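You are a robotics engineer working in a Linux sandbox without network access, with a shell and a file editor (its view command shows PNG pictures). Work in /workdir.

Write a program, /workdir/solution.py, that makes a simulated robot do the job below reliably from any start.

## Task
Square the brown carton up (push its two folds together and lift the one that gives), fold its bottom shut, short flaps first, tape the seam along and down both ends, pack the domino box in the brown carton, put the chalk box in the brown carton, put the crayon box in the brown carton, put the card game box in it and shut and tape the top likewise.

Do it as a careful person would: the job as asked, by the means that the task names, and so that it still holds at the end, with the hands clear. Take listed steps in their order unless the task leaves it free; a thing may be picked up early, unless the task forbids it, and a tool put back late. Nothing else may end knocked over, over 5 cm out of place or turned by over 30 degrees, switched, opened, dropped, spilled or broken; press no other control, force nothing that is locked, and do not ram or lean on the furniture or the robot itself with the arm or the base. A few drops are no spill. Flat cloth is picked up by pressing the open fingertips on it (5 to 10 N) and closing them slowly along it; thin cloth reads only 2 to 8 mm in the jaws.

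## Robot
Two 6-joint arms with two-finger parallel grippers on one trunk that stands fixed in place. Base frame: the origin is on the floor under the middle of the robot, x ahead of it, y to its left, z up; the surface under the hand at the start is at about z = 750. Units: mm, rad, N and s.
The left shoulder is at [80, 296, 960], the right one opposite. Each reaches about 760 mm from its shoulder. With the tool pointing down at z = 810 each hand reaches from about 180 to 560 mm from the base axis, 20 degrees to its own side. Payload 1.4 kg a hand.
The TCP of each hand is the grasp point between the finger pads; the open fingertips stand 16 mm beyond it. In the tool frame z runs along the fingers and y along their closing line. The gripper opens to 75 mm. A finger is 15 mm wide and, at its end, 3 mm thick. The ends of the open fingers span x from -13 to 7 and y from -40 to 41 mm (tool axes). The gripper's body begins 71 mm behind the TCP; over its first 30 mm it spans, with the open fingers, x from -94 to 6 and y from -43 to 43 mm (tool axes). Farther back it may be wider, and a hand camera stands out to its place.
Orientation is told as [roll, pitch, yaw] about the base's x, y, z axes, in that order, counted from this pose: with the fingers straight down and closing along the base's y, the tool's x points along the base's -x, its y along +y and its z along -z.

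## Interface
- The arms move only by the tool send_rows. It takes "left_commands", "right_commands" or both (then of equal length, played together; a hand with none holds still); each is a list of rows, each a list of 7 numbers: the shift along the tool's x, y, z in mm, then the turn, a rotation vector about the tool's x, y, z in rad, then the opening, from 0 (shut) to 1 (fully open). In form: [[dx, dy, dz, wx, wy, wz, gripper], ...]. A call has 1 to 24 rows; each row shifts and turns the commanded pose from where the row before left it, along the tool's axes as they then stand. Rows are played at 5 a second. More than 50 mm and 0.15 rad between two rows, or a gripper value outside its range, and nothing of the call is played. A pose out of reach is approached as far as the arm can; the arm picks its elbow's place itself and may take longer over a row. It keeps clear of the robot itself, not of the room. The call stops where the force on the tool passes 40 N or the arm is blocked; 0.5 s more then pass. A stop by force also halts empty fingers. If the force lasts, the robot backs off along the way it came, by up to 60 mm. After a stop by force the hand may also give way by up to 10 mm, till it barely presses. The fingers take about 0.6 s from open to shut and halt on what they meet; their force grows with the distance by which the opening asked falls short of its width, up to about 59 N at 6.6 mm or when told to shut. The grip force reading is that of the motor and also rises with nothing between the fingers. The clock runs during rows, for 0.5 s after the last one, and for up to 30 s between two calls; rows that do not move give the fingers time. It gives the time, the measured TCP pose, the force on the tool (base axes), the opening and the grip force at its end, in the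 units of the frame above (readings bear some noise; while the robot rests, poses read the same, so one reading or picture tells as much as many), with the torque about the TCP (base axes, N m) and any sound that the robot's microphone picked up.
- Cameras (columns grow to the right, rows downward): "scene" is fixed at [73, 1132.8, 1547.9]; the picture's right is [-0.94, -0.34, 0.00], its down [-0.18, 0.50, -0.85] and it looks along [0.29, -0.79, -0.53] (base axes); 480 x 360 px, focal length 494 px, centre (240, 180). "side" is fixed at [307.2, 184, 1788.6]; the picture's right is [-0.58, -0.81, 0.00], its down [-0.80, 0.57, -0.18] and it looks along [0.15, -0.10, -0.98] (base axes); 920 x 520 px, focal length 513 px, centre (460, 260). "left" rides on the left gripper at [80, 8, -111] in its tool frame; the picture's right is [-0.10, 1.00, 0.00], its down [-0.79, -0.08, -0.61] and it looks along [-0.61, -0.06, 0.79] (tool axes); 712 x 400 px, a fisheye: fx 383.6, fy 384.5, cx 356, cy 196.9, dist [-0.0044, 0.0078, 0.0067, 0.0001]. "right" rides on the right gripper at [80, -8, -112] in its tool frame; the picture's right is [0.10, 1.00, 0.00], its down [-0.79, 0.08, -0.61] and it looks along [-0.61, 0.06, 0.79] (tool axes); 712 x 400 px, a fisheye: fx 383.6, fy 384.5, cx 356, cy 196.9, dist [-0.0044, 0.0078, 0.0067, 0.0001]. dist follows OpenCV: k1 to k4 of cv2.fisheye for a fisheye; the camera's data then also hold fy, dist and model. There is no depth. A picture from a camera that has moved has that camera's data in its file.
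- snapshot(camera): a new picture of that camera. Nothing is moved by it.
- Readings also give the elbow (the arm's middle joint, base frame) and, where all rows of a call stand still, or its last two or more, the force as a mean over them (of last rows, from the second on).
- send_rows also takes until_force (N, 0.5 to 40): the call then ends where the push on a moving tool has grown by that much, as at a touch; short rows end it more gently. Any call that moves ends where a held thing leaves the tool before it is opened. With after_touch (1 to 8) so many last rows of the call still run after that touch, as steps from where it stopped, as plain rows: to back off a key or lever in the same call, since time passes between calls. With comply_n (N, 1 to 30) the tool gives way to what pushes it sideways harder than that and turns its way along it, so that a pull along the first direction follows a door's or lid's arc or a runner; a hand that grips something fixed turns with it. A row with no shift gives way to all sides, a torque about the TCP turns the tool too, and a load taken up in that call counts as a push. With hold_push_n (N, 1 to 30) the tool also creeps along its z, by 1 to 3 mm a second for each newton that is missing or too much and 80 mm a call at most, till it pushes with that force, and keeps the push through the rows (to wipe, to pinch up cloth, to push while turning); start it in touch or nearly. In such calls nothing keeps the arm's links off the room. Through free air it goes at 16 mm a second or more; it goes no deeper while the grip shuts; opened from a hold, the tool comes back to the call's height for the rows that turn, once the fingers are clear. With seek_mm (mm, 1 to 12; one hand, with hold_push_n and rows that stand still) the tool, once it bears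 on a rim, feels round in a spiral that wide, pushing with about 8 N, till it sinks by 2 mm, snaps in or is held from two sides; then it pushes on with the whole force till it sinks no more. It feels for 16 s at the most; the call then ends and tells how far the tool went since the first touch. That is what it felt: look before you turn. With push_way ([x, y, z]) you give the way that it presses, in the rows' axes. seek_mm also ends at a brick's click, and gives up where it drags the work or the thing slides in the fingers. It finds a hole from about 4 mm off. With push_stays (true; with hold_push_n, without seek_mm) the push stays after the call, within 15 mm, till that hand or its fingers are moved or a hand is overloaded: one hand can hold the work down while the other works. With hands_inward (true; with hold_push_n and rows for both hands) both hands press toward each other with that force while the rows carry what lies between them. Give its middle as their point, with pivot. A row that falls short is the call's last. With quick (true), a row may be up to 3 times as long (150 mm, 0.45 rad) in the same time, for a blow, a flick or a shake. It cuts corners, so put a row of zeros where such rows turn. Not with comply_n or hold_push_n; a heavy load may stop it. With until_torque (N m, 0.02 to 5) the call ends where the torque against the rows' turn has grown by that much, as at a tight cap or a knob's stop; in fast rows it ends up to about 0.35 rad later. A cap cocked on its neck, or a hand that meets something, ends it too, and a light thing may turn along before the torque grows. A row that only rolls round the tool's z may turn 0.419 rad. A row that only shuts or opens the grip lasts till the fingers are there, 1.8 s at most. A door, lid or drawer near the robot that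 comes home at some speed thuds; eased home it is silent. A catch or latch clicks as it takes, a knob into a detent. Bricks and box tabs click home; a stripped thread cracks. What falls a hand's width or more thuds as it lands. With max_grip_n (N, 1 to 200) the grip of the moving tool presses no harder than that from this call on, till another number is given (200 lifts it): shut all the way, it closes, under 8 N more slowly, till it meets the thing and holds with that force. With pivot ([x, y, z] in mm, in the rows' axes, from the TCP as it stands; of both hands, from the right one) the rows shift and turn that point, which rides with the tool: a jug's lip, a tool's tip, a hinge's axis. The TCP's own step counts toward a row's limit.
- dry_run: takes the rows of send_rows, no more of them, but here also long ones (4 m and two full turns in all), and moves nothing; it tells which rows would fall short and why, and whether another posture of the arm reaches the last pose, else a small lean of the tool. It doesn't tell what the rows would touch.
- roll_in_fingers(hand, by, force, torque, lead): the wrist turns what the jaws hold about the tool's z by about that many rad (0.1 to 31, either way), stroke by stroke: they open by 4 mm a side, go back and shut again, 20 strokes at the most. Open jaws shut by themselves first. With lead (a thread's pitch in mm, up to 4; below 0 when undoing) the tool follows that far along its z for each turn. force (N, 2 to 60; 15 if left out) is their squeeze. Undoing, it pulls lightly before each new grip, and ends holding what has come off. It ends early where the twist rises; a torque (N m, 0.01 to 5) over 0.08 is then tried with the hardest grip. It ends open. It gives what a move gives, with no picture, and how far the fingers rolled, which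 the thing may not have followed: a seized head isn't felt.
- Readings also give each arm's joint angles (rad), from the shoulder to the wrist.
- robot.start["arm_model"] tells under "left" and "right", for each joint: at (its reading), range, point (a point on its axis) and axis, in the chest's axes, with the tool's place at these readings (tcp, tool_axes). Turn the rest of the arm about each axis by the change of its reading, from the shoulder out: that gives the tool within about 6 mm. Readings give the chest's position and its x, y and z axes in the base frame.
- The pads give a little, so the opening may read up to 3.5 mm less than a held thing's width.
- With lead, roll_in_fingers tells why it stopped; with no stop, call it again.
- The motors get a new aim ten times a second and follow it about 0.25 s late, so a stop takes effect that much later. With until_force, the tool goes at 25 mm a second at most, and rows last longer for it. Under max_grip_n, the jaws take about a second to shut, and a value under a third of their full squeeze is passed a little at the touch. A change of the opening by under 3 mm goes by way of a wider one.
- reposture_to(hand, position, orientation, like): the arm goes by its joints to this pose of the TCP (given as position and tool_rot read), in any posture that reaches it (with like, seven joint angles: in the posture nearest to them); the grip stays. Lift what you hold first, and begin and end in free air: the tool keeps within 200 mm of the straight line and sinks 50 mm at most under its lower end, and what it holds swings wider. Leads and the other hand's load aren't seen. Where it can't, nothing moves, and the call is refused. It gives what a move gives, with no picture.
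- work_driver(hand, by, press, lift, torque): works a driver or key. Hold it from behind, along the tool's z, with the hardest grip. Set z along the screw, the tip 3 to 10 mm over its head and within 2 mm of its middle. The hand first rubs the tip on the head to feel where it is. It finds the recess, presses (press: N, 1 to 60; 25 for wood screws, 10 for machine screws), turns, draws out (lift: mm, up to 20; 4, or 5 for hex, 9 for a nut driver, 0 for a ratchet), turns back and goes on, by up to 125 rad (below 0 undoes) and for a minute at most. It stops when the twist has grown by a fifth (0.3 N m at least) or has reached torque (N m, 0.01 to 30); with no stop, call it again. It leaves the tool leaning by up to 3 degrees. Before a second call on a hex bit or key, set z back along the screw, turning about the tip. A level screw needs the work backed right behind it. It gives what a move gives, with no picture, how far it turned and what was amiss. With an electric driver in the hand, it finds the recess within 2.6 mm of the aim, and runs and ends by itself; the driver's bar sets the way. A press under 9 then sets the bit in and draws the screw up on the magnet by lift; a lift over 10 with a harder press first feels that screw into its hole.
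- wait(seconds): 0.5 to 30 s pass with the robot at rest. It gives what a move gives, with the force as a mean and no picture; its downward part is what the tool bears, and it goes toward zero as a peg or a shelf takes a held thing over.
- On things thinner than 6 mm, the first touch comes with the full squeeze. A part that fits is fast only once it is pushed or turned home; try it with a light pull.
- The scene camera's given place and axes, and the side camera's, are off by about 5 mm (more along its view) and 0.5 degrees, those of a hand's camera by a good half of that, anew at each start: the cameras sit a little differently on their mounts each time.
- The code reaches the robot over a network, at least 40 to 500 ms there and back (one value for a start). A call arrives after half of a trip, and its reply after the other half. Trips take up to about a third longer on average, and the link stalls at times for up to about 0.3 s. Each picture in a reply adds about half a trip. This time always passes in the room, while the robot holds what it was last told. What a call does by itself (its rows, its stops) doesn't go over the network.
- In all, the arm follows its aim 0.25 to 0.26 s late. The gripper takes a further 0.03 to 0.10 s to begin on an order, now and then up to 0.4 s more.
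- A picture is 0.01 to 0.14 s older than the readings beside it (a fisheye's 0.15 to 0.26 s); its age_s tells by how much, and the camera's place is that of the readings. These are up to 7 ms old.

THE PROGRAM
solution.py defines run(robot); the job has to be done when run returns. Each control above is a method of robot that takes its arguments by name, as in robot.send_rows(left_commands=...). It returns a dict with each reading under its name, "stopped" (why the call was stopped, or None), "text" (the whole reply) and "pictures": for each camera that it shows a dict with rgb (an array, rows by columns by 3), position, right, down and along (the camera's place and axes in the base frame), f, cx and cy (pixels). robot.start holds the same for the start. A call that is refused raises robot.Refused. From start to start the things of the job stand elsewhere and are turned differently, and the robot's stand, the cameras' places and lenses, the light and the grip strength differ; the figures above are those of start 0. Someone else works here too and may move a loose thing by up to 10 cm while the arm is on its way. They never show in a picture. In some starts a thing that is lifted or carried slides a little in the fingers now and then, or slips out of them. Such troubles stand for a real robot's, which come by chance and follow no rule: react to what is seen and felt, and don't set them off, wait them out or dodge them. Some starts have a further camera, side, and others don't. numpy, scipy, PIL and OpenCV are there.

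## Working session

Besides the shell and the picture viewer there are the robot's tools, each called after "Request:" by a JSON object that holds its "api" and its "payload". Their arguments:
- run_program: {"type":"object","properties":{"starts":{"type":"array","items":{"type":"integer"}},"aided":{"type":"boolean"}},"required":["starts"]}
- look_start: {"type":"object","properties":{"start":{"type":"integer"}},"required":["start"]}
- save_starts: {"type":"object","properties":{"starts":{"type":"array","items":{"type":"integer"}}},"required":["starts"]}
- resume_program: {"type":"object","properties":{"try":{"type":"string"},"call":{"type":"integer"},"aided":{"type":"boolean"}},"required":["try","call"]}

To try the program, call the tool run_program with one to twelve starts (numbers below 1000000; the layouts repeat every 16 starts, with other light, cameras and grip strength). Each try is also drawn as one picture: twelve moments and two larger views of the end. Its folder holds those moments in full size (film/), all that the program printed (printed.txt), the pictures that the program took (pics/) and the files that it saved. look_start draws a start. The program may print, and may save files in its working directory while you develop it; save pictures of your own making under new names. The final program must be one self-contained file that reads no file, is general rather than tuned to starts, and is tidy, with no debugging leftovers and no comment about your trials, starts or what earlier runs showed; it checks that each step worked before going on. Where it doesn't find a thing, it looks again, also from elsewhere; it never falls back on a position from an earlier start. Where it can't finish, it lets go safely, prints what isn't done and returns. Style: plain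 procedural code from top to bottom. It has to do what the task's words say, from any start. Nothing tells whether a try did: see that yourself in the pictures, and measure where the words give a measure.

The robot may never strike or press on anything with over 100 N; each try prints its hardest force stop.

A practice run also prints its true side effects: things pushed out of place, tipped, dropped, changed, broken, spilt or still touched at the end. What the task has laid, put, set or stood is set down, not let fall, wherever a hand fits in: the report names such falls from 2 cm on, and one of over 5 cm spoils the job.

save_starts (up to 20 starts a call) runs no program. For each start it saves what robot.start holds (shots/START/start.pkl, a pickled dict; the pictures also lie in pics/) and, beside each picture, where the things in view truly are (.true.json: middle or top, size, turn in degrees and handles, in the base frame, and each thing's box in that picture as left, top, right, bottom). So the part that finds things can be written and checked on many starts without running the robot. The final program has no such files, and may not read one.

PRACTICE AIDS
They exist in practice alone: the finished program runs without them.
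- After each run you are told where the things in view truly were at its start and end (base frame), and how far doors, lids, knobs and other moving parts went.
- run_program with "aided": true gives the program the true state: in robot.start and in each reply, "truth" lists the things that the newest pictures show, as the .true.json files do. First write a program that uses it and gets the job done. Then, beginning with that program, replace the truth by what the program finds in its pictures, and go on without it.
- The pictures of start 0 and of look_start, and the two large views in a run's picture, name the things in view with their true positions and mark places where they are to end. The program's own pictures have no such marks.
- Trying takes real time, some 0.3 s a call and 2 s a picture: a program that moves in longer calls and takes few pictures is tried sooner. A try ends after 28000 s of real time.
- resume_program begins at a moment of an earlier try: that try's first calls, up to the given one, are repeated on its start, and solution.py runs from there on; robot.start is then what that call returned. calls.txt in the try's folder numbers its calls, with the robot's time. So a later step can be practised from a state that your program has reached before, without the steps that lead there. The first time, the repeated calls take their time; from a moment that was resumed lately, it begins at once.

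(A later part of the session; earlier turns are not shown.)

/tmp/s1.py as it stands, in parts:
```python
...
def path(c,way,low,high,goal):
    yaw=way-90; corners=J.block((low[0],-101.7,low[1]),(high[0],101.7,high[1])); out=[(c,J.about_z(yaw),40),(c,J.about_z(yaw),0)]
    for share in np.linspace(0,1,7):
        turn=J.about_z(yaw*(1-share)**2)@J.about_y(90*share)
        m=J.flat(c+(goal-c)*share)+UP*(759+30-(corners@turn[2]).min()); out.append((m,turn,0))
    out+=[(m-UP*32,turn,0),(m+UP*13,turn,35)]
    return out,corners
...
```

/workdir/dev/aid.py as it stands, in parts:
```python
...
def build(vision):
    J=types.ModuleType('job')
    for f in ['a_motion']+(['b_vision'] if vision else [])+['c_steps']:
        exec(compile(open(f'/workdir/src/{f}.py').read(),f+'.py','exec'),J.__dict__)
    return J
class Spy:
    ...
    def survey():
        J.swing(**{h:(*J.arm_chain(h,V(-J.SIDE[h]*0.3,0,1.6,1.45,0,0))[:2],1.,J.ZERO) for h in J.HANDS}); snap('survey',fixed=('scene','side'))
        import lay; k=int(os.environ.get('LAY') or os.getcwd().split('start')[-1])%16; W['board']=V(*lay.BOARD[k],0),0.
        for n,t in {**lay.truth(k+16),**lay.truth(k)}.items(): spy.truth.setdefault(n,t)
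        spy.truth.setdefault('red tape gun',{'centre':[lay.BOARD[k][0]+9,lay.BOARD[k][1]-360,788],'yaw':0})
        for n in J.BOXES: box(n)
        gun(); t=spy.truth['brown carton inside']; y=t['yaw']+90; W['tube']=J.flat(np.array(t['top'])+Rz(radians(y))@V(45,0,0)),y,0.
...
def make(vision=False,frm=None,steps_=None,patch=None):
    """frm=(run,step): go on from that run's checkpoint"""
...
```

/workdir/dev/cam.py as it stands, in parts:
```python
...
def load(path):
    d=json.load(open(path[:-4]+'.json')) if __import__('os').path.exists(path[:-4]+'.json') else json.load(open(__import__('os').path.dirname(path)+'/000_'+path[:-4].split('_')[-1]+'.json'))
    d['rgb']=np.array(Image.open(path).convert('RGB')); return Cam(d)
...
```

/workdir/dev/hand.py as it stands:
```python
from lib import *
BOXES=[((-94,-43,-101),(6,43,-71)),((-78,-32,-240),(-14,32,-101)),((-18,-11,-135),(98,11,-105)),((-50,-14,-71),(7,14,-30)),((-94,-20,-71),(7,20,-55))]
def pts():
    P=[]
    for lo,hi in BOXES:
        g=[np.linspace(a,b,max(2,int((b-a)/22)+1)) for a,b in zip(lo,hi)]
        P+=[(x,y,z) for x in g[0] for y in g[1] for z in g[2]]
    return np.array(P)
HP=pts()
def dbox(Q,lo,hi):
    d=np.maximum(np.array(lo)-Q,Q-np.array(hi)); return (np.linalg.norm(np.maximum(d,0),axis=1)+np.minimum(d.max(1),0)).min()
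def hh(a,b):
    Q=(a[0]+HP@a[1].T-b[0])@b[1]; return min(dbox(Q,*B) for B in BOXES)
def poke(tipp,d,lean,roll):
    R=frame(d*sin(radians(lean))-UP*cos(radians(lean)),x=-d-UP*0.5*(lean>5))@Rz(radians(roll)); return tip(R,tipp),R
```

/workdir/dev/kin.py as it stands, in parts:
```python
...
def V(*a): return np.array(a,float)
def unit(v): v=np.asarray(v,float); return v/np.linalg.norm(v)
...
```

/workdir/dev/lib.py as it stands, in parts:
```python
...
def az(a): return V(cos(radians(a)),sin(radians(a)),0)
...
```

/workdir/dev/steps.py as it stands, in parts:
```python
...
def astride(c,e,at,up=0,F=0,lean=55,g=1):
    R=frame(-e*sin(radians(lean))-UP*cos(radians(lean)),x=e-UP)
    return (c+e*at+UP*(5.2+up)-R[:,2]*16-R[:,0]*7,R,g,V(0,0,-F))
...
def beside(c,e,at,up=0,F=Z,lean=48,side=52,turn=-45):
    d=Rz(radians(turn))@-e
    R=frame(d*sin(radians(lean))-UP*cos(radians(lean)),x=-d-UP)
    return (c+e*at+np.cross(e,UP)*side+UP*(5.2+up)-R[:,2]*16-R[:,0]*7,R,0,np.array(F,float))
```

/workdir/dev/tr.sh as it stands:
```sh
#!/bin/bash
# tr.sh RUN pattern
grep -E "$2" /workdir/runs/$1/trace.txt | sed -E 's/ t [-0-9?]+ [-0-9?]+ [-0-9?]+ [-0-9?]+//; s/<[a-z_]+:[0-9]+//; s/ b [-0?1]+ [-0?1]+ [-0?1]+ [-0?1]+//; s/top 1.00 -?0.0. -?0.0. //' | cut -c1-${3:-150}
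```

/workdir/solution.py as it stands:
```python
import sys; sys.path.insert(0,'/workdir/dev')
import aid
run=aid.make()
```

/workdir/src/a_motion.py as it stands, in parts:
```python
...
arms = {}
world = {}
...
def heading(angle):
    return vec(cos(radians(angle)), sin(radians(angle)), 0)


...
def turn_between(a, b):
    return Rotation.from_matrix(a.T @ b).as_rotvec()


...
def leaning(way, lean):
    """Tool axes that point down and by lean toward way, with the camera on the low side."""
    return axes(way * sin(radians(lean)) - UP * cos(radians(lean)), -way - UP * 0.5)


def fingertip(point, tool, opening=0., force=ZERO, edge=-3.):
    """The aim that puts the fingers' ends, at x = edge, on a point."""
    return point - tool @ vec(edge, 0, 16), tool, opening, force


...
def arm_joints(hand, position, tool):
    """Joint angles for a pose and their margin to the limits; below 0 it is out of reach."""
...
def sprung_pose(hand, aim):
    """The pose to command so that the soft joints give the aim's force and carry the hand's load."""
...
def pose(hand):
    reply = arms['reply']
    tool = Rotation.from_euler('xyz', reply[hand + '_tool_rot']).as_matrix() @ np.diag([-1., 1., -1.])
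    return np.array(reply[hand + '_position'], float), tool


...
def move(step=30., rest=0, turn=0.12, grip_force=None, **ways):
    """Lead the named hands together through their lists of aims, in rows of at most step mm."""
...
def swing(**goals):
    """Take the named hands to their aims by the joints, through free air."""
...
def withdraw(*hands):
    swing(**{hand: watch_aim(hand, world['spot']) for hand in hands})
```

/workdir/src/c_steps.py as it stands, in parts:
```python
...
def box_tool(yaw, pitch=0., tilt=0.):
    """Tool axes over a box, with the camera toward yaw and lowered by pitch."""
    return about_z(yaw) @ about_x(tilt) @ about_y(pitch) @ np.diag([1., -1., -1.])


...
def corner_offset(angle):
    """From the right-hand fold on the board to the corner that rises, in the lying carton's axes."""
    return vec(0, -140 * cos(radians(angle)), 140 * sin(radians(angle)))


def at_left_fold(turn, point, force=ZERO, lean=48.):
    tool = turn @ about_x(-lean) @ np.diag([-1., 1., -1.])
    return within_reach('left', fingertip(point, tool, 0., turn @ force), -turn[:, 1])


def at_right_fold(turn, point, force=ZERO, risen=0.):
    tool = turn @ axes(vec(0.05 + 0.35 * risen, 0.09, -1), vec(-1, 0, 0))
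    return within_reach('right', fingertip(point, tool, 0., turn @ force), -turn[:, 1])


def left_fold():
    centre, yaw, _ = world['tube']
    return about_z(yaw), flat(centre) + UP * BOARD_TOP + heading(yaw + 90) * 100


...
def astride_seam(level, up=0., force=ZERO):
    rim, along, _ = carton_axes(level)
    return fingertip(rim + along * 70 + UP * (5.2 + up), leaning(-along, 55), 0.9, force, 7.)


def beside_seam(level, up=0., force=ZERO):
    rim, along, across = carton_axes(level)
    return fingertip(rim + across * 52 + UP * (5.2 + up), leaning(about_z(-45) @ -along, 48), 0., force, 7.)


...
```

```bash
cd /workdir; sed -n 125,177p dev/steps.py; cat dev/s13.py; grep -n "def mv" -A32 dev/lib.py | head -70; grep -l "blocked" runs/*/printed.txt runs/*/trace.txt; ls runs/044_start14; sed -n 128,131p runs/044_start14/calls.txt | cut -c1-600
```

```text
    mv2(b,[out,P(0,off=30)],quiet=True)
    for phi,F in ((10,3),(22,6),(35,8),(50,9),(65,10),(80,10),(92,11)):
        mv2(b,[[on_long(c,e,w,h,phi,r=60,off=np.interp(phi,[0,60],[4,0]),F=F) for h in BASE]],step=10,hold=1); crep(b)
    b.wait(dwell); crep(b)
    mv2(b,[P(70,F=2),P(45,off=5),P(25,off=10)],step=15,hold=2,quiet=True); crep(b)
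    mv2(b,[[(p+s*e*130+UP*10,R,g,F) for (p,R,g,F),s in zip(P(25,off=10),(1,-1))]],quiet=True)
def astride(c,e,at,up=0,F=0,lean=55,g=1):
    R=frame(-e*sin(radians(lean))-UP*cos(radians(lean)),x=e-UP)
    return (c+e*at+UP*(5.2+up)-R[:,2]*16-R[:,0]*7,R,g,V(0,0,-F))
def gun_true(b):
    g=b.truth['red tape gun']; G=Rz(radians(g['yaw'])); r=np.array(g['centre'])+G@V(141,-50,0); r[2]=786
    return r,G
def turn_gun(b,roller,G,psi):
    hub=roller+G@HUB; g0=grip_in_gun(0,0)
    at=lambda a,dz=0: tool_of(hub-Rz(radians(a))@G@HUB+UP*dz,Rz(radians(a))@G,g0)
    b.jgo('right',*at(0,100),g=0.7,quiet=True)
    b.go('right',*at(0),step=20,hold=2,quiet=True); b.grip('right',0,hold=1)
    b.play({'right':[at(0,30)]+[at(psi*k/3,30) for k in(1,2,3)]},step=15,quiet=True)
    b.go('right',*at(psi),step=8,hold=2,quiet=True); b.grip('right',0.7,hold=1,quiet=True); b.by('right',(0,0,90),quiet=True)
    return hub-Rz(radians(psi+4))@G@HUB,Rz(radians(psi+4))@G
def take_gun(b,roller,G,beta):
    g1=grip_in_gun(beta,1); g1=(Rz(radians(-4))@(g1[0]-V(-195,32,0))+V(-195,32,0),Rz(radians(-4))@g1[1])
    p,R=tool_of(roller,G,g1)
    b.jgo('right',p-R[:,2]*90,R,g=0.7,quiet=True); b.go('right',p-UP*3,R,step=15,hold=2,quiet=True); b.grip('right',0,hold=1)
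    hold_gun(g1); b.by('right',(0,0,120),step=20,hold=1,quiet=True); b.mem['grip']=g1; gunrep(b,g1)
    return g1
def on_flap(hinge,n,phi,lean,r=55,skew=0,off=0,F=0):
    a=radians(phi); nrm=-n*cos(a)+UP*sin(a)
    p=hinge+(UP*cos(a)+n*sin(a))*r+nrm*(2+off)
    R=frame(Rz(radians(skew))@n*sin(radians(lean))-UP*cos(radians(lean)),x=-n-UP*0.5)
    return (p-R[:,2]*16+R[:,0]*np.interp(phi,[30,80],[10,-4]),R,0,-nrm*F)
def fold_long(b,c,e,dwell=10,r=55):
    w=np.cross(e,UP)
    P=lambda phi,**k:[on_flap(c+UP*3.5+s*w*71.7,-s*w,phi,np.interp(phi,[0,45,90],[54,52,50]),r,20*(s>0),**k) for s in(1,-1)]
    jboth(b,*[x[:3] for x in P(0,off=45)],quiet=True)
    for phi,F in ((5,2),(20,6),(35,8),(50,9),(65,10),(80,10),(92,11)):
        mv2(b,[P(phi,F=F)],step=10,hold=1); crep(b)
    b.wait(dwell); crep(b)
    mv2(b,[P(70,F=2),P(50,off=5),P(35,off=20)],step=15,hold=2,quiet=True); crep(b)
def yaw_to(b,c,e,c1,e1,at=30,lean=45):
    def P(c,e,up=0,g=0):
        R=frame(-e*sin(radians(lean))-UP*cos(radians(lean)),x=e-UP)
        return (c+np.cross(e,UP)*71.7+e*at+UP*(48+up),R,g,Z)
    b.jgo('left',*P(c,e,65)[:2],g=0.8,quiet=True)
    b.play({'left':[P(c,e,0,0.8)]},step=20,hold=1,quiet=True); b.grip('left',0,hold=1); crep(b)
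    a0,a1=[degrees(atan2(v[1],v[0])) for v in(e,e1)]
    b.play({'left':[P(c+(c1-c)*k,az(a0+(a1-a0)*k),3*(k<1)) for k in np.linspace(0,1,9)]},step=15,ang=0.1,hold=2); crep(b)
    b.grip('left',0.6,hold=1,quiet=True); b.play({'left':[P(c1,e1,65,0.6)]},quiet=True); crep(b)
def park(h): return fk(h,V(-0.15 if h=='left' else 0.15,-0.05,1.6,0.9,0,0))
def beside(c,e,at,up=0,F=Z,lean=48,side=52,turn=-45):
    d=Rz(radians(turn))@-e
    R=frame(d*sin(radians(lean))-UP*cos(radians(lean)),x=-d-UP)
    return (c+e*at+np.cross(e,UP)*side+UP*(5.2+up)-R[:,2]*16-R[:,0]*7,R,0,np.array(F,float))
from hand import *
import itertools
for a in(128,135):
  e=az(a); w=np.cross(e,UP); A=np.column_stack([e,w,UP]); cands={}
  for h,s in(('left',1),('right',-1)):
    L=[]
    for lean,sk,roll,off in itertools.product((0,10,20,30,40),(-60,-30,0,30,60),range(0,360,30),(-25,0,25)):
        if lean==0 and sk: continue
        mm=9;cl=99;P=[]
        for phi in(90,140):
            q=V(s*(101.7-55*sin(radians(phi))),off,55*cos(radians(phi))+2)
            for c in(V(385,0,927),V(395,50,858),V(370,-25,858)):
                p,R=poke(c+A@q,Rz(radians(sk))@(-s*e),lean,roll); mm=min(mm,ik(h,p,R)[1])
            Q=(p+HP@R.T-c)@A; P.append((p,R))
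            cl=min(cl,dbox(Q,(-100,70,-90),(100,74,74)),dbox(Q,(-100,-74,-90),(100,-70,74)),dbox(Q,(s*102-2,-70,-90),(s*102+2,70,2)))
        if mm>0.15 and cl>12: L.append((mm,cl,(lean,sk,roll,off),P))
    cands[h]=L; print(a,h,len(L))
  out=[]
  for l in cands['left']:
    for r in cands['right']:
        d=min(hh(x,y) for x,y in zip(l[3],r[3])); d=min(d,min(hh(y,x) for x,y in zip(l[3],r[3]))) if d>10 else d
        out.append((round(min(d/2,l[1],r[1],l[0]*70,r[0]*70),1),round(d),l[2],round(l[0],2),round(l[1]),r[2],round(r[0],2),round(r[1])))
  for o in sorted(out,reverse=True)[:8]: print([float(x) if not isinstance(x,tuple) else x for x in o])
runs/005_start14/printed.txt
runs/018_start14/printed.txt
runs/040_start0/printed.txt
runs/044_start11/printed.txt
runs/044_start14/printed.txt
runs/044_start15/printed.txt
runs/044_start25/printed.txt
runs/040_start0/trace.txt
runs/044_start11/trace.txt
runs/044_start14/trace.txt
runs/044_start15/trace.txt
runs/044_start25/trace.txt
calls.txt
film
film.png
looks.pkl
marks.pkl
pics
printed.txt
solution.py
trace.txt
128 217.6 s snapshot
129 219.0 s send_rows
130 224.5 s send_rows
```

```bash
cd /workdir; cat runs/034_start14/solution.py | head -80; head -c 3000 runs/034_start14/printed.txt; sed -n 1,110p dev/lib.py
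```

```text
import sys; sys.path.insert(0,'/workdir/dev')
from steps import *
def main(b):
    g1=b.mem['grip']; hold_gun(g1)
    c,e=V(389,-9,927),az(155.3); w=np.cross(e,UP); top=c+UP*5.3+w*4
    def mv(way,left=None,step=30,hold=1,**kw):
        r=gun_path(b,g1,way); P={'right':r}
        if left is not None: P['left']=[left]*len(r)
        b.play(P,step=step,hold=hold,quiet=True,**kw)
        g=b.T().get('red tape gun'); rm,Gm=gun_of(*b.pose('right'),g1); o=cpose(b)
        A=np.array([e,w,UP]); cc=o[0]+UP*52.3 if o else c
        f=lambda v:' '.join(f'{x:.0f}' for x in v)
        print(b.n,'des',f(A@(way[-1][0]-top)),'| meas',f(A@(rm-top)),'| true',f(A@(true_gun(g,Gm)[0]-cc)) if g else '?','| box',f(A@(cc-c-UP*5.3)),f(57*A[:2]@o[1][:,0]) if o else '',[l[:150] for l in b.last['text'].split('\n') if l.startswith(('heard','stopped')) or 'reach' in l] or '')
    GA=lambda p:gun_axes(e,p); R=lambda s,z:top+e*s+UP*z
    L=lambda f:(*astride(c,e,70,0,g=0.75)[:3],-UP*18-e*f)
    mv([(R(-140,-55),GA(80)),(R(-120,-55),GA(80))],L(0),10)
    mv([(R(-116,-55),GA(80),e*7)],L(4),8)
    mv([(R(-116,0),GA(80),e*7+UP)],L(4),6)
    mv([(R(-118,4),GA(80),e*1),(R(-120,42),GA(78))],L(0),8)
    mv([(R(-86,42),GA(76))],L(0),8)
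    mv([(R(-86,16),GA(76))],L(0),6)
    mv([(R(-86,12.5),GA(76),-UP*7)],L(0),6)
    mv([(R(-60,12.5),GA(74),e-UP*7)],L(0),6)
    b.snap('scene')
    b.play({'left':[astride(c,e,75,25,g=0.75)]},step=15,hold=2,quiet=True); crep(b)
    b.play({'left':[beside(c,e,0,25),beside(c,e,0,0,-UP*15)]},step=15,hold=1,quiet=True); crep(b)
    for s,p in((-20,62),(40,50),(95,40)): mv([(R(s,12.5),GA(p),e-UP*7)],step=10)
    b.snap('scene')
    S=lambda f:beside(c,e,0,0,-UP*20+e*f)
    mv([(R(98,16),GA(40)),(R(130,20),GA(38)),(R(130,-8),GA(38))],S(0),8)
    mv([(R(116,-8),GA(38),-e*7)],S(4),6)
    mv([(R(116,-35),GA(38),-e*7-UP)],S(4),6)
    mv([(R(116,-55),GA(38),-e*7-UP)],S(4),6)
    for p in (50,62,74): mv([(R(116,-55),GA(p),-e*3)],S(2),6)
    mv([(R(150,-55),GA(70))],S(0),10)
    mv([(R(160,40),GA(60))],S(0),15)
    b.snap('scene','side')
run=wrap_run(main,('030_start14',88))
89 des -120 -0 -55 | meas -121 -1 -61 | true -120 -7 -65 | box -0 0 0 -0 -0 
90 des -116 -0 -55 | meas -105 -1 -62 | true -117 -9 -69 | box 5 0 4 -2 -0 
91 des -116 -0 0 | meas -93 -1 -8 | true -115 -8 -21 | box 14 1 9 -5 -0 ['heard: rip']
92 des -120 -0 42 | meas -119 -1 38 | true -121 -8 33 | box 2 0 0 0 -0 
93 des -86 -0 42 | meas -85 0 35 | true -89 -6 29 | box 2 0 0 0 -0 
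94 des -86 -0 16 | meas -90 6 18 | true -92 -0 13 | box 2 0 0 0 -0 ['heard: rip']
95 des -86 -0 12 | meas -89 5 14 | true -93 -1 13 | box 2 0 0 0 -0 
96 des -60 0 12 | meas -62 5 15 | true -67 -2 12 | box 2 0 0 0 -0 ['heard: rip']
[97] snap ('scene',)
     carton [387.  -8. 880.] th 87 top [-0. -0. -1.] long 156 bot 91 93 90 90 top 1 ? -1 ?
     carton [387.  -8. 880.] th 87 top [-0.  0. -1.] long 156 bot 91 93 90 90 top 1 ? ? 5
100 des -20 -0 12 | meas -33 0 15 | true -43 -7 13 | box 2 -0 0 0 0 ['heard: rip']
101 des 40 0 12 | meas 28 -8 13 | true 16 -17 13 | box 2 -0 0 0 0 
102 des 95 -0 12 | meas 95 1 11 | true 81 -7 13 | box 2 0 0 0 -0 ['heard: snap, rip']
[103] snap ('scene',)
104 des 130 0 -8 | meas 131 2 -10 | true 120 -5 -10 | box 2 0 0 0 -0 
105 des 116 0 -8 | meas 116 1 -8 | true 117 -6 -12 | box 1 -0 0 0 -0 ['heard: rip']
106 des 116 0 -35 | meas 117 -0 -37 | true 116 -7 -41 | box 0 -0 0 0 -0 ['heard: rip']
107 des 116 0 -55 | meas 116 -1 -58 | true 116 -8 -61 | box -1 -0 0 0 -0 
108 des 116 0 -55 | meas 117 2 -59 | true 117 -8 -64 | box -1 -1 0 0 -0 ['heard: snap']
109 des 116 0 -55 | meas 122 16 -45 | true 122 3 -52 | box -2 -0 0 0 -0 
110 des 116 0 -55 | meas 124 27 -32 | true 127 11 -40 | box -2 0 0 0 -0 
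111 des 150 -0 -55 | meas 153 4 -55 | true 149 -11 -61 | box -2 0 0 0 -0 
112 des 160 0 40 | meas 162 1 36 | true 157 -12 31 | box -2 0 0 0 -0 
[114] snap ('scene', 'side')
from kin import *
import time, json, pickle, os
K=V(80,80,80,10,10,10)
np.set_printoptions(precision=2,suppress=True,linewidth=200)
LOAD={}
def loaded(h,p,R,F):
    """LOAD[h]=(weight, centre of mass, point where F acts), points in the tool frame"""
    if not np.any(F) and h not in LOAD: return p,R
    t,_=ik(h,p,R)
    if t is None: return p+np.array(F[:3])*2.5,R
    w=np.r_[F,np.zeros(6-len(F))]
    if h in LOAD:
        W,c,a=LOAD[h]; w=w+np.r_[0,0,W,(np.cross(R@c,[0,0,W])+np.cross(R@a,w[:3]))/1000]
    return fk(h,t+jac(h,t).T@w/K)
def slerp(A,B,k): return A@Rot.from_rotvec(Rot.from_matrix(A.T@B).as_rotvec()*k).as_matrix()
def angle(A,B): return np.linalg.norm(Rot.from_matrix(A.T@B).as_rotvec())
class Bot:
    def __init__(s,robot,frm=None):
        s.r=robot; s.last=robot.start
        s.cmd={h:s.pose(h) for h in BASE}
        s.des={h:(*s.pose(h),min(1,s.last[h+'_gripper_width']/75),np.zeros(3)) for h in BASE}
        s.n=0; s.truth={}; s.log=[]; s.mem={}
        if frm:
            L=pickle.load(open(f'/workdir/runs/{frm[0]}/log.pkl','rb'))
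            e=[x for x in L if x['n']==frm[1]][-1]; s.cmd=dict(e['cmd']); s.des=dict(e['des']); s.n=e['n']; s.mem=dict(e['mem'])
            s.log=[{**x,'pics':{}} for x in L if x['n']<frm[1]]
        s.take(robot.start,False)
    def take(s,r,count=True):
        if count: s.n+=1
        if 'left_position' in r: s.last=r
        for t in r.get('truth',[]) or []: s.truth[t['name']]=t
        s.log.append({**{k:v for k,v in r.items() if k!='pictures'},'n':s.n,'cmd':dict(s.cmd),'des':dict(s.des),'mem':dict(s.mem),'pics':r.get('pictures',{})})
        return r
    def pose(s,h): return np.array(s.last[h+'_position']),rpy(*s.last[h+'_tool_rot'])
    def force(s,h):
        """force that the tool exerts, from the joints' deflection"""
        t=own(h,s.last[h+'_joint angles']); tc,_=ik(h,*s.cmd[h])
        if tc is None: return np.zeros(3)
        w=V(1,1,1,5,5,5); J=jac(h,t)
        return np.linalg.lstsq(J[:3].T*w[:,None],K*(tc-t)*w,rcond=None)[0]
    def show(s,tag,hs):
        r=s.last
        extra=[l[:100] for l in r['text'].split('\n') if not l.startswith(('left_','right_','chest','clock','stops so far')) and 'joints allow' not in l]
        f=lambda v,n=0:'('+','.join(f'{x:.{n}f}' for x in v)+')'
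        print(f"[{s.n} t={r['clock']}] {tag}",' | '.join(f"{h[0]} p={f(r[h+'_position'])} d={f(s.pose(h)[0]-s.des[h][0])} dr={f(np.degrees(Rot.from_matrix(s.pose(h)[1]@s.des[h][1].T).as_rotvec()))} F={f(s.force(h),1)} w={r[h+'_gripper_width']:.1f}" for h in hs),extra or '',flush=True)
    def play(s,paths,step=30,ang=0.12,tag='',hold=0,quiet=False,**kw):
        """paths: {hand:[(p,R,g,F),...]} equal number of waypoints"""
        hs=list(paths); m=len(paths[hs[0]])
        seq={h:[] for h in hs}
        cur={h:s.des[h] for h in hs}
        for i in range(m):
            tg={}; n=1
            for h in hs:
                w=list(paths[h][i])+[None]*4
                tg[h]=[cur[h][k] if w[k] is None else (np.array(w[k],float) if k!=2 else w[k]) for k in range(4)]
                a=loaded(h,cur[h][0],cur[h][1],cur[h][3]); c=loaded(h,tg[h][0],tg[h][1],tg[h][3])
                n=max(n,int(np.ceil(np.linalg.norm(a[0]-c[0])/step-1e-6)),int(np.ceil(angle(a[1],c[1])/ang-1e-6)))
            for h in hs:
                p,R,g,F=tg[h]; p0,Ra,_,F0=cur[h]
                for k in range(1,n+1): seq[h].append((p0+(p-p0)*k/n,slerp(Ra,R,k/n),g,F0+(F-F0)*k/n))
                cur[h]=tuple(tg[h])
        for h in hs:
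            seq[h]+=[seq[h][-1]]*hold
            ms=[ik(h,w[0],w[1])[1] for w in seq[h]]; w=seq[h][np.argmin(ms)]
            if min(ms)<0.0: raise Exception(f'unreachable {h} call {s.n+1} row {np.argmin(ms)}/{len(ms)} {min(ms):.2f} p={w[0].round(0)} z={w[1][:,2].round(2)} t={ik(h,w[0],w[1])[0]}')
        N=len(seq[hs[0]])
        for a in range(0,N,24):
            args={}
            for h in hs:
                rows=[]; p0,Ra=s.cmd[h]
                for w in seq[h][a:a+24]:
                    p,R=loaded(h,w[0],w[1],w[3])
                    rows.append([*map(float,Ra.T@(p-p0)),*map(float,Rot.from_matrix(Ra.T@R).as_rotvec()),float(w[2])]); p0,Ra=p,R
                args[h+'_commands']=rows; s.cmd[h]=(p0,Ra); s.des[h]=w
            r=s.r.send_rows(**args,**kw)
            bad=r['stopped'] or 'out of reach' in r['text']
            if bad:
                s.last=r
                for h in hs: s.cmd[h]=s.pose(h); s.des[h]=(*s.pose(h),s.des[h][2],np.zeros(3))
            s.take(r)
            if not quiet or bad: s.show(tag,hs)
            if bad: break
        return r
    def go(s,h,p=None,R=None,g=None,F=None,**kw): return s.play({h:[(p,R,g,F)]},**kw)
    def by(s,h,d,**kw): return s.go(h,s.des[h][0]+np.array(d,float),**kw)
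    def grip(s,h,g,**kw): return s.go(h,None,None,g,tag='grip',**kw)
    def snap(s,*cs):
        for c in cs: r=s.take(s.r.snapshot(camera=c))
        print(f'[{s.n}] snap',cs); return r['pictures'][c]
    def wait(s,t=0.5):
        r=s.take(s.r.wait(seconds=t)); s.show('wait',list(BASE)); return r
    def jpath(s,h,p,R,g=None,n=None):
        t0,_=ik(h,*s.des[h][:2]); t1,m=ik(h,np.array(p,float),R)
        if t1 is None: raise Exception('unreachable')
        n=n or int(max(2,np.abs(t1-t0).max()/0.1))
        return [(*fk(h,t0+(t1-t0)*k/n),g,np.zeros(3)) for k in range(1,n+1)]
    def jgo(s,h,p,R,g=None,**kw):
        return s.play({h:s.jpath(h,p,R,g)},step=45,ang=0.145,**kw)
    def touch(s,hs,depth=8,step=3):
        """lower the given hands softly by depth"""
        return s.play({h:[(s.des[h][0]-V(0,0,depth),)] for h in hs},step=step,hold=1,tag='touch')
    def T(s):
        return {t['name']:t for t in s.last.get('truth',[])}
    def state(s):
        T=s.T(); g=lambda n:(f"{T['brown carton '+n]['now']:.1f}" if 'brown carton '+n in T else '?')
        c=T.get('brown carton inside',{})
        print('     wall',g('left wall'),g('right wall'),'bottom LRFB',*[g(k+' bottom flap') for k in('left','right','front','back')],'top',*[g(k+' top flap') for k in('left','right','front','back')],'in',c.get('top'),c.get('yaw'),flush=True)
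    def save(s):
        pickle.dump(s.log,open('log.pkl','wb'))
CAM={'left':V(80,8,-111),'right':V(80,-8,-112)}
```

```bash
cd /workdir; cat > /tmp/a.py <<'P'
import sys; sys.path.insert(0,'/workdir/dev')
import aid, pickle, numpy as np
from kin import *
import steps
J=aid.build(False); J.arms['load']={'left':None,'right':None}
def lag(h,aim,tag):
    p,R=J.sprung_pose(h,aim); a=J.arm_joints(h,*aim[:2])[0]; b=J.arm_joints(h,p,R)[0]
    print(tag,'lag',np.linalg.norm(p-aim[0]).round(1),(p-aim[0]).round(),'rot',np.linalg.norm(J.turn_between(aim[1],R)).round(3),'joints',[round(float(x),3) for x in b-a],'m',round(J.arm_joints(h,p,R)[1],2))
e=az(155.3); c=V(389,-9,927)
lag('left',(*steps.astride(c,e,70,0,g=0.75)[:3],-J.UP*18),'034 astride ok')
lag('left',(*steps.astride(c,e,70,0,g=0.75)[:3],-J.UP*18-e*4),'034 astride ok')
lag('left',steps.beside(c,e,0,0,-J.UP*20+e*4),'034 beside ok')
lag('left',steps.beside(c,e,0,0,-J.UP*20),'034 beside ok')
for s in (14,25,15):
    m=pickle.load(open(f'runs/044_start{s}/marks.pkl','rb'))[4]; J.world.update(m['world'])
    lag('left',J.astride_seam(880,0,-J.UP*18),f'{s} blocked')
    lag('left',J.beside_seam(880,0,-J.UP*20),f'{s} beside')
for s in (14,25,15,23,11):
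    m=pickle.load(open(f'runs/044_start{s}/marks.pkl','rb'))[1]; J.world.update(m['world'])
    turn,fold=J.left_fold(); across=turn[:,1]; way=J.unit(V(0,200,0)-J.corner_offset(5)); corner=fold-across*340
    lag('right',J.at_right_fold(turn,corner+across*140+turn@J.corner_offset(5),way*33,5/70),f'{s} open right')
    lag('left',J.at_left_fold(turn,fold+J.UP*2,V(0,-33*way[1],-2),48),f'{s} open left')
P
python /tmp/a.py; grep -h -B1 blocked runs/005_start14/printed.txt runs/018_start14/printed.txt runs/040_start0/trace.txt | cut -c1-330; dev/tr.sh 044_start14 "raise" 200
```

```text
     wall 2.0 ? bottom LRFB 0.0 ? 0.0 0.0 top 0.0 ? 0.0 0.0 in [346.0, 29.0, 832.0] -88.0 LW [390.0, 60.0, 767.0] BW [395.0, -110.0, 770.0]
[10 t=16.8]  l p=(378,137,780) d=(0,0,0) dr=(0,0,0) F=(0.0,0.0,0.2) w=0.0 | r p=(393,-211,777) d=(0,0,0) dr=(0,0,0) F=(-0.0,0.0,-0.2) w=0.0 ['stops so far: 2, the hardest at 40 N', 'stopped in row 5 (right hand): the arm was blocked (hand on something outside); the commanded pose i']
--
   40 meas [468. -90. 803.] d [-2. -0. -1.] [ 0.1 -0.2  0.2] true [465. -92. 800.] tilt 89 rel [-0.5 -0.7 -0.8] low 784.0 
[42 t=89.0]  r p=(460,-73,982) d=(0,0,0) dr=(0,0,0) F=(-0.4,-0.3,0.2) w=21.7 ['stopped in row 15 (right hand): the arm was blocked; the commanded pose is now the measured one']
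   42 meas [474. -88. 785.] d [0. 0. 0.] [0. 0. 0.] true [474. -87. 783.] tilt 91 rel [ 2.1 -0.3 -1. ] low 767.0 ['stopped in row 15 (right hand): the arm was blocked; the commanded pose is now the measure']
--
69 t101 open_tube:232<square_up:308 l[-1 1 0 F 1 5 2 w0] r[1 5 -1 F -0 -4 -0 w0] | C 480 97 765 top 1.00 -0.00 0.00 az 90 th 2 b 0 -0 0 0 t 0 ? 0 0 
70 t106 raise_corner:245<open_tube:247 l[2 1 2 F -0 1 0 w0] r[-9 -1 -1 F -2 -2 -0 w0] | C 478 97 765 top 1.00 -0.02 0.00 az 89 th 2 b 0 -0 0 0 t 0 ? 0 0 stopped in row 18 (right hand): the arm was blocked; the commanded pose is now the measured one
29 t38 raise_corner:310 l[-3 -4 4 F -1 32 1 w0] r[5 11 2 F 1 -32 3 w0] | C 392 -38 773 az 91 th 8 
30 t39 raise_corner:310 l[-3 -4 4 F 0 31 2 w0] r[5 10 2 F 1 -30 3 w0] | C 392 -38 777 az 91 th 12 
31 t41 raise_corner:310 l[-1 -0 2 F 1 9 2 w0] r[5 2 2 F 0 -8 5 w0] | C 392 -21 810 az 91 th 42 
32 t44 raise_corner:310 l[-1 -1 1 F -1 2 1 w0] r[-3 6 -4 F -2 -4 1 w0] | C 389 40 833 az 91 th 101 Traceback (most recent call last):
  File "/tmp/a.py", line 9, in <module>
    e=az(155.3); c=V(389,-9,927)
      ^^
NameError: name 'az' is not defined. Did you mean: 'Rz'?
```

```bash
cd /workdir; sed -i 's/e=az(155.3)/e=J.heading(155.3)/' /tmp/a.py; python /tmp/a.py
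```

```text
034 astride ok lag 123.3 [-58.  66. -86.] rot 0.445 joints [0.0, 0.079, 0.087, 0.274, 0.065, 0.0] m 0.64
034 astride ok lag 104.8 [-44.  55. -78.] rot 0.37 joints [0.007, 0.079, 0.075, 0.213, 0.048, -0.0] m 0.65
034 beside ok lag 141.5 [-91.  60. -90.] rot 0.532 joints [-0.004, 0.102, 0.103, 0.315, -0.077, -0.012] m 0.87
034 beside ok lag 121.6 [-67.  53. -87.] rot 0.437 joints [-0.0, 0.102, 0.09, 0.235, -0.097, -0.0] m 0.95
14 blocked lag 133.0 [-73.  65. -91.] rot 0.473 joints [-0.0, 0.072, 0.092, 0.309, 0.004, -0.0] m 0.46
14 beside lag 97.8 [-47.  43. -74.] rot 0.36 joints [0.0, 0.097, 0.08, 0.15, -0.151, 0.0] m 0.74
25 blocked lag 133.3 [-69.  68. -91.] rot 0.473 joints [0.0, 0.074, 0.091, 0.307, 0.014, 0.0] m 0.49
25 beside lag 102.3 [-50.  46. -77.] rot 0.375 joints [0.0, 0.099, 0.082, 0.166, -0.142, -0.0] m 0.78
15 blocked lag 133.1 [-74.  63. -91.] rot 0.473 joints [-0.0, 0.072, 0.092, 0.309, 0.002, -0.0] m 0.46
15 beside lag 97.5 [-47.  43. -74.] rot 0.359 joints [0.0, 0.097, 0.08, 0.148, -0.152, 0.0] m 0.74
14 open right lag 145.8 [ -1. 138.  46.] rot 0.575 joints [0.134, -0.01, -0.031, -0.164, -0.53, 0.144] m 0.93
14 open left lag 90.7 [-23. -73.  49.] rot 0.352 joints [-0.135, 0.001, -0.011, -0.061, 0.323, -0.091] m 0.38
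25 open right lag 159.8 [  6. 149.  58.] rot 0.612 joints [0.134, -0.018, -0.05, -0.264, -0.509, 0.144] m 0.97
25 open left lag 93.0 [-25. -75.  49.] rot 0.368 joints [-0.135, 0.011, 0.009, 0.015, 0.349, -0.091] m 0.35
15 open right lag 145.8 [ -1. 138.  46.] rot 0.575 joints [0.134, -0.01, -0.031, -0.164, -0.53, 0.144] m 0.93
15 open left lag 90.7 [-23. -73.  49.] rot 0.352 joints [-0.135, 0.001, -0.011, -0.061, 0.323, -0.091] m 0.38
23 open right lag 166.1 [ 71. 130.  75.] rot 0.672 joints [0.09, -0.03, -0.08, -0.379, -0.472, 0.144] m 0.83
23 open left lag 105.3 [-49. -81.  47.] rot 0.383 joints [-0.153, 0.017, 0.019, 0.053, 0.356, -0.091] m 0.35
11 open right lag 175.3 [-11. 165.  59.] rot 0.615 joints [0.16, -0.018, -0.045, -0.265, -0.509, 0.144] m 0.97
11 open left lag 106.5 [-26. -92.  47.] rot 0.38 joints [-0.156, 0.016, 0.016, 0.042, 0.354, -0.091] m 0.35
```

```bash
cd /workdir; grep -m1 "meet the other" runs/044_start16/trace.txt | cut -c1-400; python - <<'P'
import pickle
L=pickle.load(open('/workdir/runs/044_start16/looks.pkl','rb'))
print(len(L),[l['tag'] for l in L][:5])
P
cat > solution.py <<'P'
import sys; sys.path.insert(0,'/workdir/dev')
import aid, numpy as np
from kin import *
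def patch(J,spy):
    def test():
        J.NOSNAP=1; J.survey(); J.world['spot']=V(378,20,0); J.withdraw('right')
        c=V(400,20,771)
        for lean,hx,F0,dF in ((55,0,14,1),(70,0,10,1),(40,0,18,2),(55,0.25,18,2)):
            w=J.heading(-40); A=lambda up,F:J.fingertip(c+J.UP*up,J.leaning(w,lean),0.5,(-J.UP+w*hx)*F,7.)
            J.swing(left=A(60,0)); J.move(left=[A(10,0)]); J.move(step=4,left=[A(-4,0)]); 
            try:
                for F in np.arange(F0,37,dF):
                    J.move(step=12,rest=1,left=[A(0,F)]); r=J.arms['reply']; p,R=J.pose('left'); s=J.arms['sent']['left']
                    last=(lean,hx,F,'lag',np.linalg.norm(s[0]-p).round(),'rot',np.linalg.norm(J.turn_between(R,s[1])).round(2),(J.arm_joints('left',*s)[0]-J.arm_joints('left',p,R)[0])*100,r['left_wrist_force'],r['left_moment'])
                print('never',*last)
            except J.Trouble as e: print(*last,'|',F,str(e)[:60])
            J.move(left=[A(0,0),A(40,0)])
        w=J.heading(-40); A=lambda up,F:J.fingertip(c+J.UP*up,J.leaning(w,55),0.5,-J.UP*F,7.)
        J.swing(left=A(60,0)); J.move(left=[A(10,0)]); J.move(step=4,left=[A(-4,0)])
        try: J.move(step=20,left=[A(0,26),A(0,26),A(0,26),A(0,26),A(0,5)]); print('through ok')
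        except J.Trouble as e: print('through',str(e)[:60])
        J.move(left=[A(0,0),A(40,0)])
        try: J.move(left=[(V(330,-200,900),J.box_tool(150),1.,J.ZERO)]); print(J.arms['reply']['text'][-900:])
        except J.Trouble as e: print(e)
    J.STEPS=[test]
run=aid.make(patch=patch)
P
```

```text
9 t13 pick_box:133<move_box_clear:184 l[2 0 42 F -3 3 -1 w71] | C 480 96 766 top 1.00 0.00 0.01 az 90 th 2 b 0 -0 0 0 t ? ? ? 0 left hand out of reach, approached as far as the arm can: row 1 (row 1: the arm would meet the other arm; short by 9.0 mm and 0.017 rad)
7 ['survey', 'box chalk box', 'box chalk box', 'box chalk box', 'box chalk box']
```

Request:
{"api": "run_program", "payload": {"starts": [14], "aided": true}}

```text
start 14: the program ran to its end; ended at 18 s after 11 calls; force stops 1, the hardest at 51 N; side effects: toy carton left bottom is still touched; picture: runs/045_start14/film.png
truly, at the start (base frame, mm): domino box middle [502.0, 206.0, 777.0], turned 116.0 degrees; brown carton inside top [345.0, 30.0, 832.0], turned -90.0 degrees; chalk box middle [300.0, -275.0, 774.0], turned 2.0 degrees; crayon box middle [313.0, 296.0, 773.0], turned -127.0 degrees; card game box middle [499.0, -278.0, 771.0], turned -105.0 degrees; brown carton back bottom flap middle [304.0, -110.0, 770.0], turned to 0.0 degrees (shut 90.0, open 0.0); brown carton left bottom flap middle [308.0, 60.0, 767.0], turned to 0.0 degrees (shut 90.0, open 0.0); brown carton back wall middle [390.0, -110.0, 770.0], turned to 178.0 degrees (shut 90.0, open 0.0); brown carton left wall middle [390.0, 60.0, 767.0], turned to 2.0 degrees (shut 90.0, open 0.0); brown carton front bottom flap middle [304.0, 30.0, 761.0], turned to 0.0 degrees (shut 90.0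, open 0.0); black work board middle [390.0, -40.0, 754.0], turned -90.0 degrees; brown carton back top flap middle [476.0, -110.0, 770.0], turned to 0.0 degrees (shut 90.0, open 0.0); brown carton left top flap middle [472.0, 60.0, 767.0], turned to 0.0 degrees (shut 90.0, open 0.0); brown carton front top flap middle [476.0, 30.0, 761.0], turned to 0.0 degrees (shut 90.0, open 0.0); base tier left door middle [368.0, 434.0, 871.0], turned to 0.0 degrees (shut 0.0, open 150.0); red tape gun middle [398.0, -400.0, 788.0], turned 0.0 degrees
truly, at the end (base frame, mm): domino box middle [502.0, 206.0, 777.0], turned 116.0 degrees; brown carton inside top [346.0, 30.0, 833.0], turned -90.0 degrees; chalk box middle [300.0, -275.0, 774.0], turned 2.0 degrees; crayon box middle [313.0, 296.0, 773.0], turned -127.0 degrees; card game box middle [499.0, -278.0, 771.0], turned -105.0 degrees; brown carton left wall middle [391.0, 60.0, 767.0], turned to 2.0 degrees (shut 90.0, open 0.0); brown carton left bottom flap middle [308.0, 60.0, 767.0], turned to 0.6 degrees (shut 90.0, open 0.0); brown carton front bottom flap middle [304.0, 30.0, 761.0], turned to -0.2 degrees (shut 90.0, open 0.0); black work board middle [390.0, -40.0, 754.0], turned -90.0 degrees; brown carton left top flap middle [473.0, 60.0, 767.0], turned to 0.0 degrees (shut 90.0, open 0.0); brown carton front top flap middle [477.0, 29.0, 761.0], turned to 0.1 degrees (shut 90.0, open 0.0); brown carton back wall middle [391.0, -110.0, 770.0], turned to 178.0 degrees (shut 90.0, open 0.0); brown carton back bottom flap middle [304.0, -110.0, 770.0], turned to 0.0 degrees (shut 90.0, open 0.0); brown carton back top flap middle [477.0, -110.0, 770.0], turned to 0.0 degrees (shut 90.0, open 0.0); carton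 leaflet middle [708.0, 35.0, 883.0], turned -89.0 degrees; base tier left door middle [368.0, 434.0, 871.0], turned to 0.0 degrees (shut 0.0, open 150.0)
truly, parts that move: brown carton back bottom flap turns from 90 (shut) to 0 (open) degrees: 0 at the start, 0 to 0 on the way, 0 at the end; brown carton left bottom flap turns from 90 (shut) to 0 (open) degrees: 0 at the start, 0 to 0.7 on the way, 0.6 at the end; brown carton back wall turns from 90 (shut) to 0 (open) degrees: 178 at the start, 178 to 178 on the way, 178 at the end; brown carton left wall turns from 90 (shut) to 0 (open) degrees: 2 at the start, 2 to 2 on the way, 2 at the end; brown carton front bottom flap turns from 90 (shut) to 0 (open) degrees: 0 at the start, -0.2 to 0 on the way, -0.2 at the end; brown carton back top flap turns from 90 (shut) to 0 (open) degrees: 0 at the start, 0 to 0 on the way, 0 at the end; brown carton left top flap turns from 90 (shut) to 0 (open) degrees: 0 at the start, 0 to 0 on the way, 0 at the end; brown carton front top flap turns from 90 (shut) to 0 (open) degrees: 0 at the start, 0 to 0.1 on the way, 0.1 at the end
step 0 call 0 t 0.0 C 390 -41 766 top 1.00 0.00 0.00 az 90 th 2 b 0 ? 0 0 t 0 ? 0 0
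55 0 14 lag 93.0 rot 0.31 [-0.4  5.2  4.1 21.7 -0.2  0.8] [-0.3, 0.0, 10.9] [-0.27, 0.02, 0.02] | 15 stopped in row 2 (left hand): the arm was blocked (hand on s
    if i<(steps_ or len(J.STEPS)): J.STEPS[i]()
                                   ~~~~~~~~~~^^
  File "solution.py", line 10, in test
    J.swing(left=A(60,0)); J.move(left=[A(10,0)]); J.move(step=4,left=[A(-4,0)]);
                                                   ~~~~~~^^^^^^^^^^^^^^^^^^^^^^^
  File "a_motion.py", line 259, in move
job.Trouble: stopped in row 2 (left hand): the force on the tool passed its limit at 51 N (the readings are from after the stop); the commanded pose is now the measured one
 C 391 -41 766 top 1.00 -0.00 -0.00 az 90 th 2 b 1 ? -0 0 t 0 ? 0 0
```

```bash
cd /workdir; cat > solution.py <<'P'
import sys; sys.path.insert(0,'/workdir/dev')
import aid, numpy as np
from kin import *
def patch(J,spy):
    def test():
        J.NOSNAP=1; J.survey(); J.world['spot']=V(378,20,0); J.withdraw('right')
        c=V(400,20,771)
        def info():
            r=J.arms['reply']; p,R=J.pose('left'); s=J.arms['sent']['left']
            return 'lag',(s[0]-p).round(),np.linalg.norm(s[0]-p).round(),'rot',np.linalg.norm(J.turn_between(R,s[1])).round(2),(J.arm_joints('left',*s)[0]-J.arm_joints('left',p,R)[0])*100,r['left_wrist_force']
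        def down(A): J.swing(left=A(50,0)); J.move(left=[A(12,0)]); J.move(step=4,left=[A(-3,0)])
        for lean,hx,F0,dF,rest in ((55,0,13,1,1),(55,0,13,1,0),(55,0,13,3,1),(45,0,14,1,1),(35,0,16,2,1),(55,0.25,16,1,1),(20,0,20,3,1)):
            w=J.heading(-40); A=lambda up,F:J.fingertip(c+J.UP*up,J.leaning(w,lean),0.5,(-J.UP+w*hx)*F,7.)
            down(A); last=()
            try:
                for F in np.arange(F0,37,dF):
                    J.move(step=12,rest=rest,left=[A(0,F)]); last=(F,*info())
                print(lean,hx,dF,rest,'never',*last)
            except J.Trouble as e: print(lean,hx,dF,rest,*last,'|',F,str(e)[:50])
            J.move(left=[A(0,0),A(40,0)])
        w=J.heading(-40); A=lambda up,F:J.fingertip(c+J.UP*up,J.leaning(w,55),0.5,-J.UP*F,7.)
        for n in (1,4,10):
            down(A)
            try: J.move(step=20,left=[A(0,26)]*n+[A(0,5)]); print(n,'through ok')
            except J.Trouble as e: print(n,'through',str(e)[:60])
            J.move(left=[A(0,0),A(40,0)])
        try: J.move(left=[(V(300,-130,930),J.box_tool(130),1.,J.ZERO)]); print(J.arms['reply']['text'][-500:])
        except J.Trouble as e: print(e)
    J.STEPS=[test]
run=aid.make(patch=patch)
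P
```

```text
(no output)
```

Request:
{"api": "run_program", "payload": {"starts": [14], "aided": true}}

```text
start 14: the program ran to its end; ended at 121 s after 71 calls; force stops 0; side effects: none; picture: runs/046_start14/film.png
truly, at the start (base frame, mm): domino box middle [502.0, 206.0, 777.0], turned 116.0 degrees; brown carton inside top [345.0, 30.0, 832.0], turned -90.0 degrees; chalk box middle [300.0, -275.0, 774.0], turned 2.0 degrees; crayon box middle [313.0, 296.0, 773.0], turned -127.0 degrees; card game box middle [499.0, -278.0, 771.0], turned -105.0 degrees; brown carton back bottom flap middle [304.0, -110.0, 770.0], turned to 0.0 degrees (shut 90.0, open 0.0); brown carton left bottom flap middle [308.0, 60.0, 767.0], turned to 0.0 degrees (shut 90.0, open 0.0); brown carton back wall middle [390.0, -110.0, 770.0], turned to 178.0 degrees (shut 90.0, open 0.0); brown carton left wall middle [390.0, 60.0, 767.0], turned to 2.0 degrees (shut 90.0, open 0.0); brown carton front bottom flap middle [304.0, 30.0, 761.0], turned to 0.0 degrees (shut 90.0, open 0.0); black work board middle [390.0, -40.0, 754.0], turned -90.0 degrees; brown carton back top flap middle [476.0, -110.0, 770.0], turned to 0.0 degrees (shut 90.0, open 0.0); brown carton left top flap middle [472.0, 60.0, 767.0], turned to 0.0 degrees (shut 90.0, open 0.0); brown carton front top flap middle [476.0, 30.0, 761.0], turned to 0.0 degrees (shut 90.0, open 0.0); base tier left door middle [368.0, 434.0, 871.0], turned to 0.0 degrees (shut 0.0, open 150.0); red tape gun middle [398.0, -400.0, 788.0], turned 0.0 degrees
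truly, at the end (base frame, mm): domino box middle [502.0, 206.0, 777.0], turned 116.0 degrees; brown carton inside top [345.0, 29.0, 832.0], turned -90.0 degrees; chalk box middle [300.0, -275.0, 774.0], turned 2.0 degrees; crayon box middle [313.0, 296.0, 773.0], turned -127.0 degrees; card game box middle [499.0, -278.0, 771.0], turned -105.0 degrees; brown carton left wall middle [390.0, 59.0, 767.0], turned to 2.0 degrees (shut 90.0, open 0.0); brown carton left bottom flap middle [308.0, 59.0, 767.0], turned to 0.0 degrees (shut 90.0, open 0.0); black work board middle [390.0, -40.0, 754.0], turned -90.0 degrees; brown carton front bottom flap middle [304.0, 29.0, 761.0], turned to 0.1 degrees (shut 90.0, open 0.0); brown carton left top flap middle [472.0, 59.0, 767.0], turned to 0.0 degrees (shut 90.0, open 0.0); brown carton front top flap middle [476.0, 29.0, 761.0], turned to 0.0 degrees (shut 90.0, open 0.0); brown carton back wall middle [390.0, -111.0, 770.0], turned to 178.0 degrees (shut 90.0, open 0.0); brown carton back bottom flap middle [304.0, -111.0, 770.0], turned to 0.0 degrees (shut 90.0, open 0.0); brown carton back top flap middle [476.0, -111.0, 770.0], turned to 0.0 degrees (shut 90.0, open 0.0); carton leaflet middle [708.0, 35.0, 883.0], turned -89.0 degrees; base tier left door middle [368.0, 434.0, 871.0], turned to 0.0 degrees (shut 0.0, open 150.0)
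truly, parts that move: brown carton back bottom flap turns from 90 (shut) to 0 (open) degrees: 0 at the start, 0 to 0 on the way, 0 at the end; brown carton left bottom flap turns from 90 (shut) to 0 (open) degrees: 0 at the start, 0 to 0 on the way, 0 at the end; brown carton back wall turns from 90 (shut) to 0 (open) degrees: 178 at the start, 178 to 178 on the way, 178 at the end; brown carton left wall turns from 90 (shut) to 0 (open) degrees: 2 at the start, 2 to 2 on the way, 2 at the end; brown carton front bottom flap turns from 90 (shut) to 0 (open) degrees: 0 at the start, 0 to 0.1 on the way, 0.1 at the end; brown carton back top flap turns from 90 (shut) to 0 (open) degrees: 0 at the start, 0 to 0 on the way, 0 at the end; brown carton left top flap turns from 90 (shut) to 0 (open) degrees: 0 at the start, 0 to 0 on the way, 0 at the end; brown carton front top flap turns from 90 (shut) to 0 (open) degrees: 0 at the start, 0 to 0 on the way, 0 at the end
step 0 call 0 t 0.0 C 390 -41 766 top 1.00 0.00 0.00 az 90 th 2 b 0 ? 0 0 t 0 ? 0 0
55 0 1 1 14 lag [-56.  47. -57.] 92.0 rot 0.31 [-0.2  5.4  4.  21.3 -0.3  1.1] [-0.4, 0.8, 11.1] | 15 stopped in row 2 (left hand): the arm was blocked 
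55 0 1 0 13 lag [-49.  41. -53.] 83.0 rot 0.27 [ 0.2  5.8  3.7 17.5  0.3  0.2] [0.2, -0.1, 11.5] | 14 stopped in row 1 (left hand): the arm was blocked 
55 0 3 1 13 lag [-49.  40. -53.] 83.0 rot 0.27 [ 0.2  6.2  3.8 16.6  0.7  0.5] [-0.2, 0.7, 12.3] | 16 stopped in row 3 (left hand): the arm was blocked 
45 0 1 1 15 lag [-56.  45. -52.] 89.0 rot 0.28 [-0.1  6.9  5.2 15.5  0.6  0.5] [1.2, -0.6, 13.5] | 16 stopped in row 2 (left hand): the arm was blocked 
35 0 2 1 24 lag [-81.  66. -63.] 121.0 rot 0.39 [-0.1 11.7  6.5 20.9  0.3  1.3] [0.9, 1.2, 23.7] | 26 stopped in row 2 (left hand): the arm was blocked 
55 0.25 1 1 18 lag [-50.  39. -58.] 86.0 rot 0.28 [ 0.   8.6  2.3 16.8  0.8  0.4] [-0.4, 0.7, 13.3] | 19 stopped in row 2 (left hand): the arm was blocked 
20 0 3 1 32 lag [-69.  56. -68.] 112.0 rot 0.32 [-0.6 14.9  9.5  7.3 -1.4  0.1] [0.7, 1.5, 32.4] | 35 stopped in row 3 (left hand): the arm was blocked 
1 through ok
4 through ok
10 through stopped in row 24 (left hand): the arm was blocked (hand on 
the left hand cannot reach
step 1 call 71 t 121.4 C 390 -42 766 top 1.00 0.00 0.00 az 90 th 2 b 0 ? 0 0 t 0 ? 0 0
```

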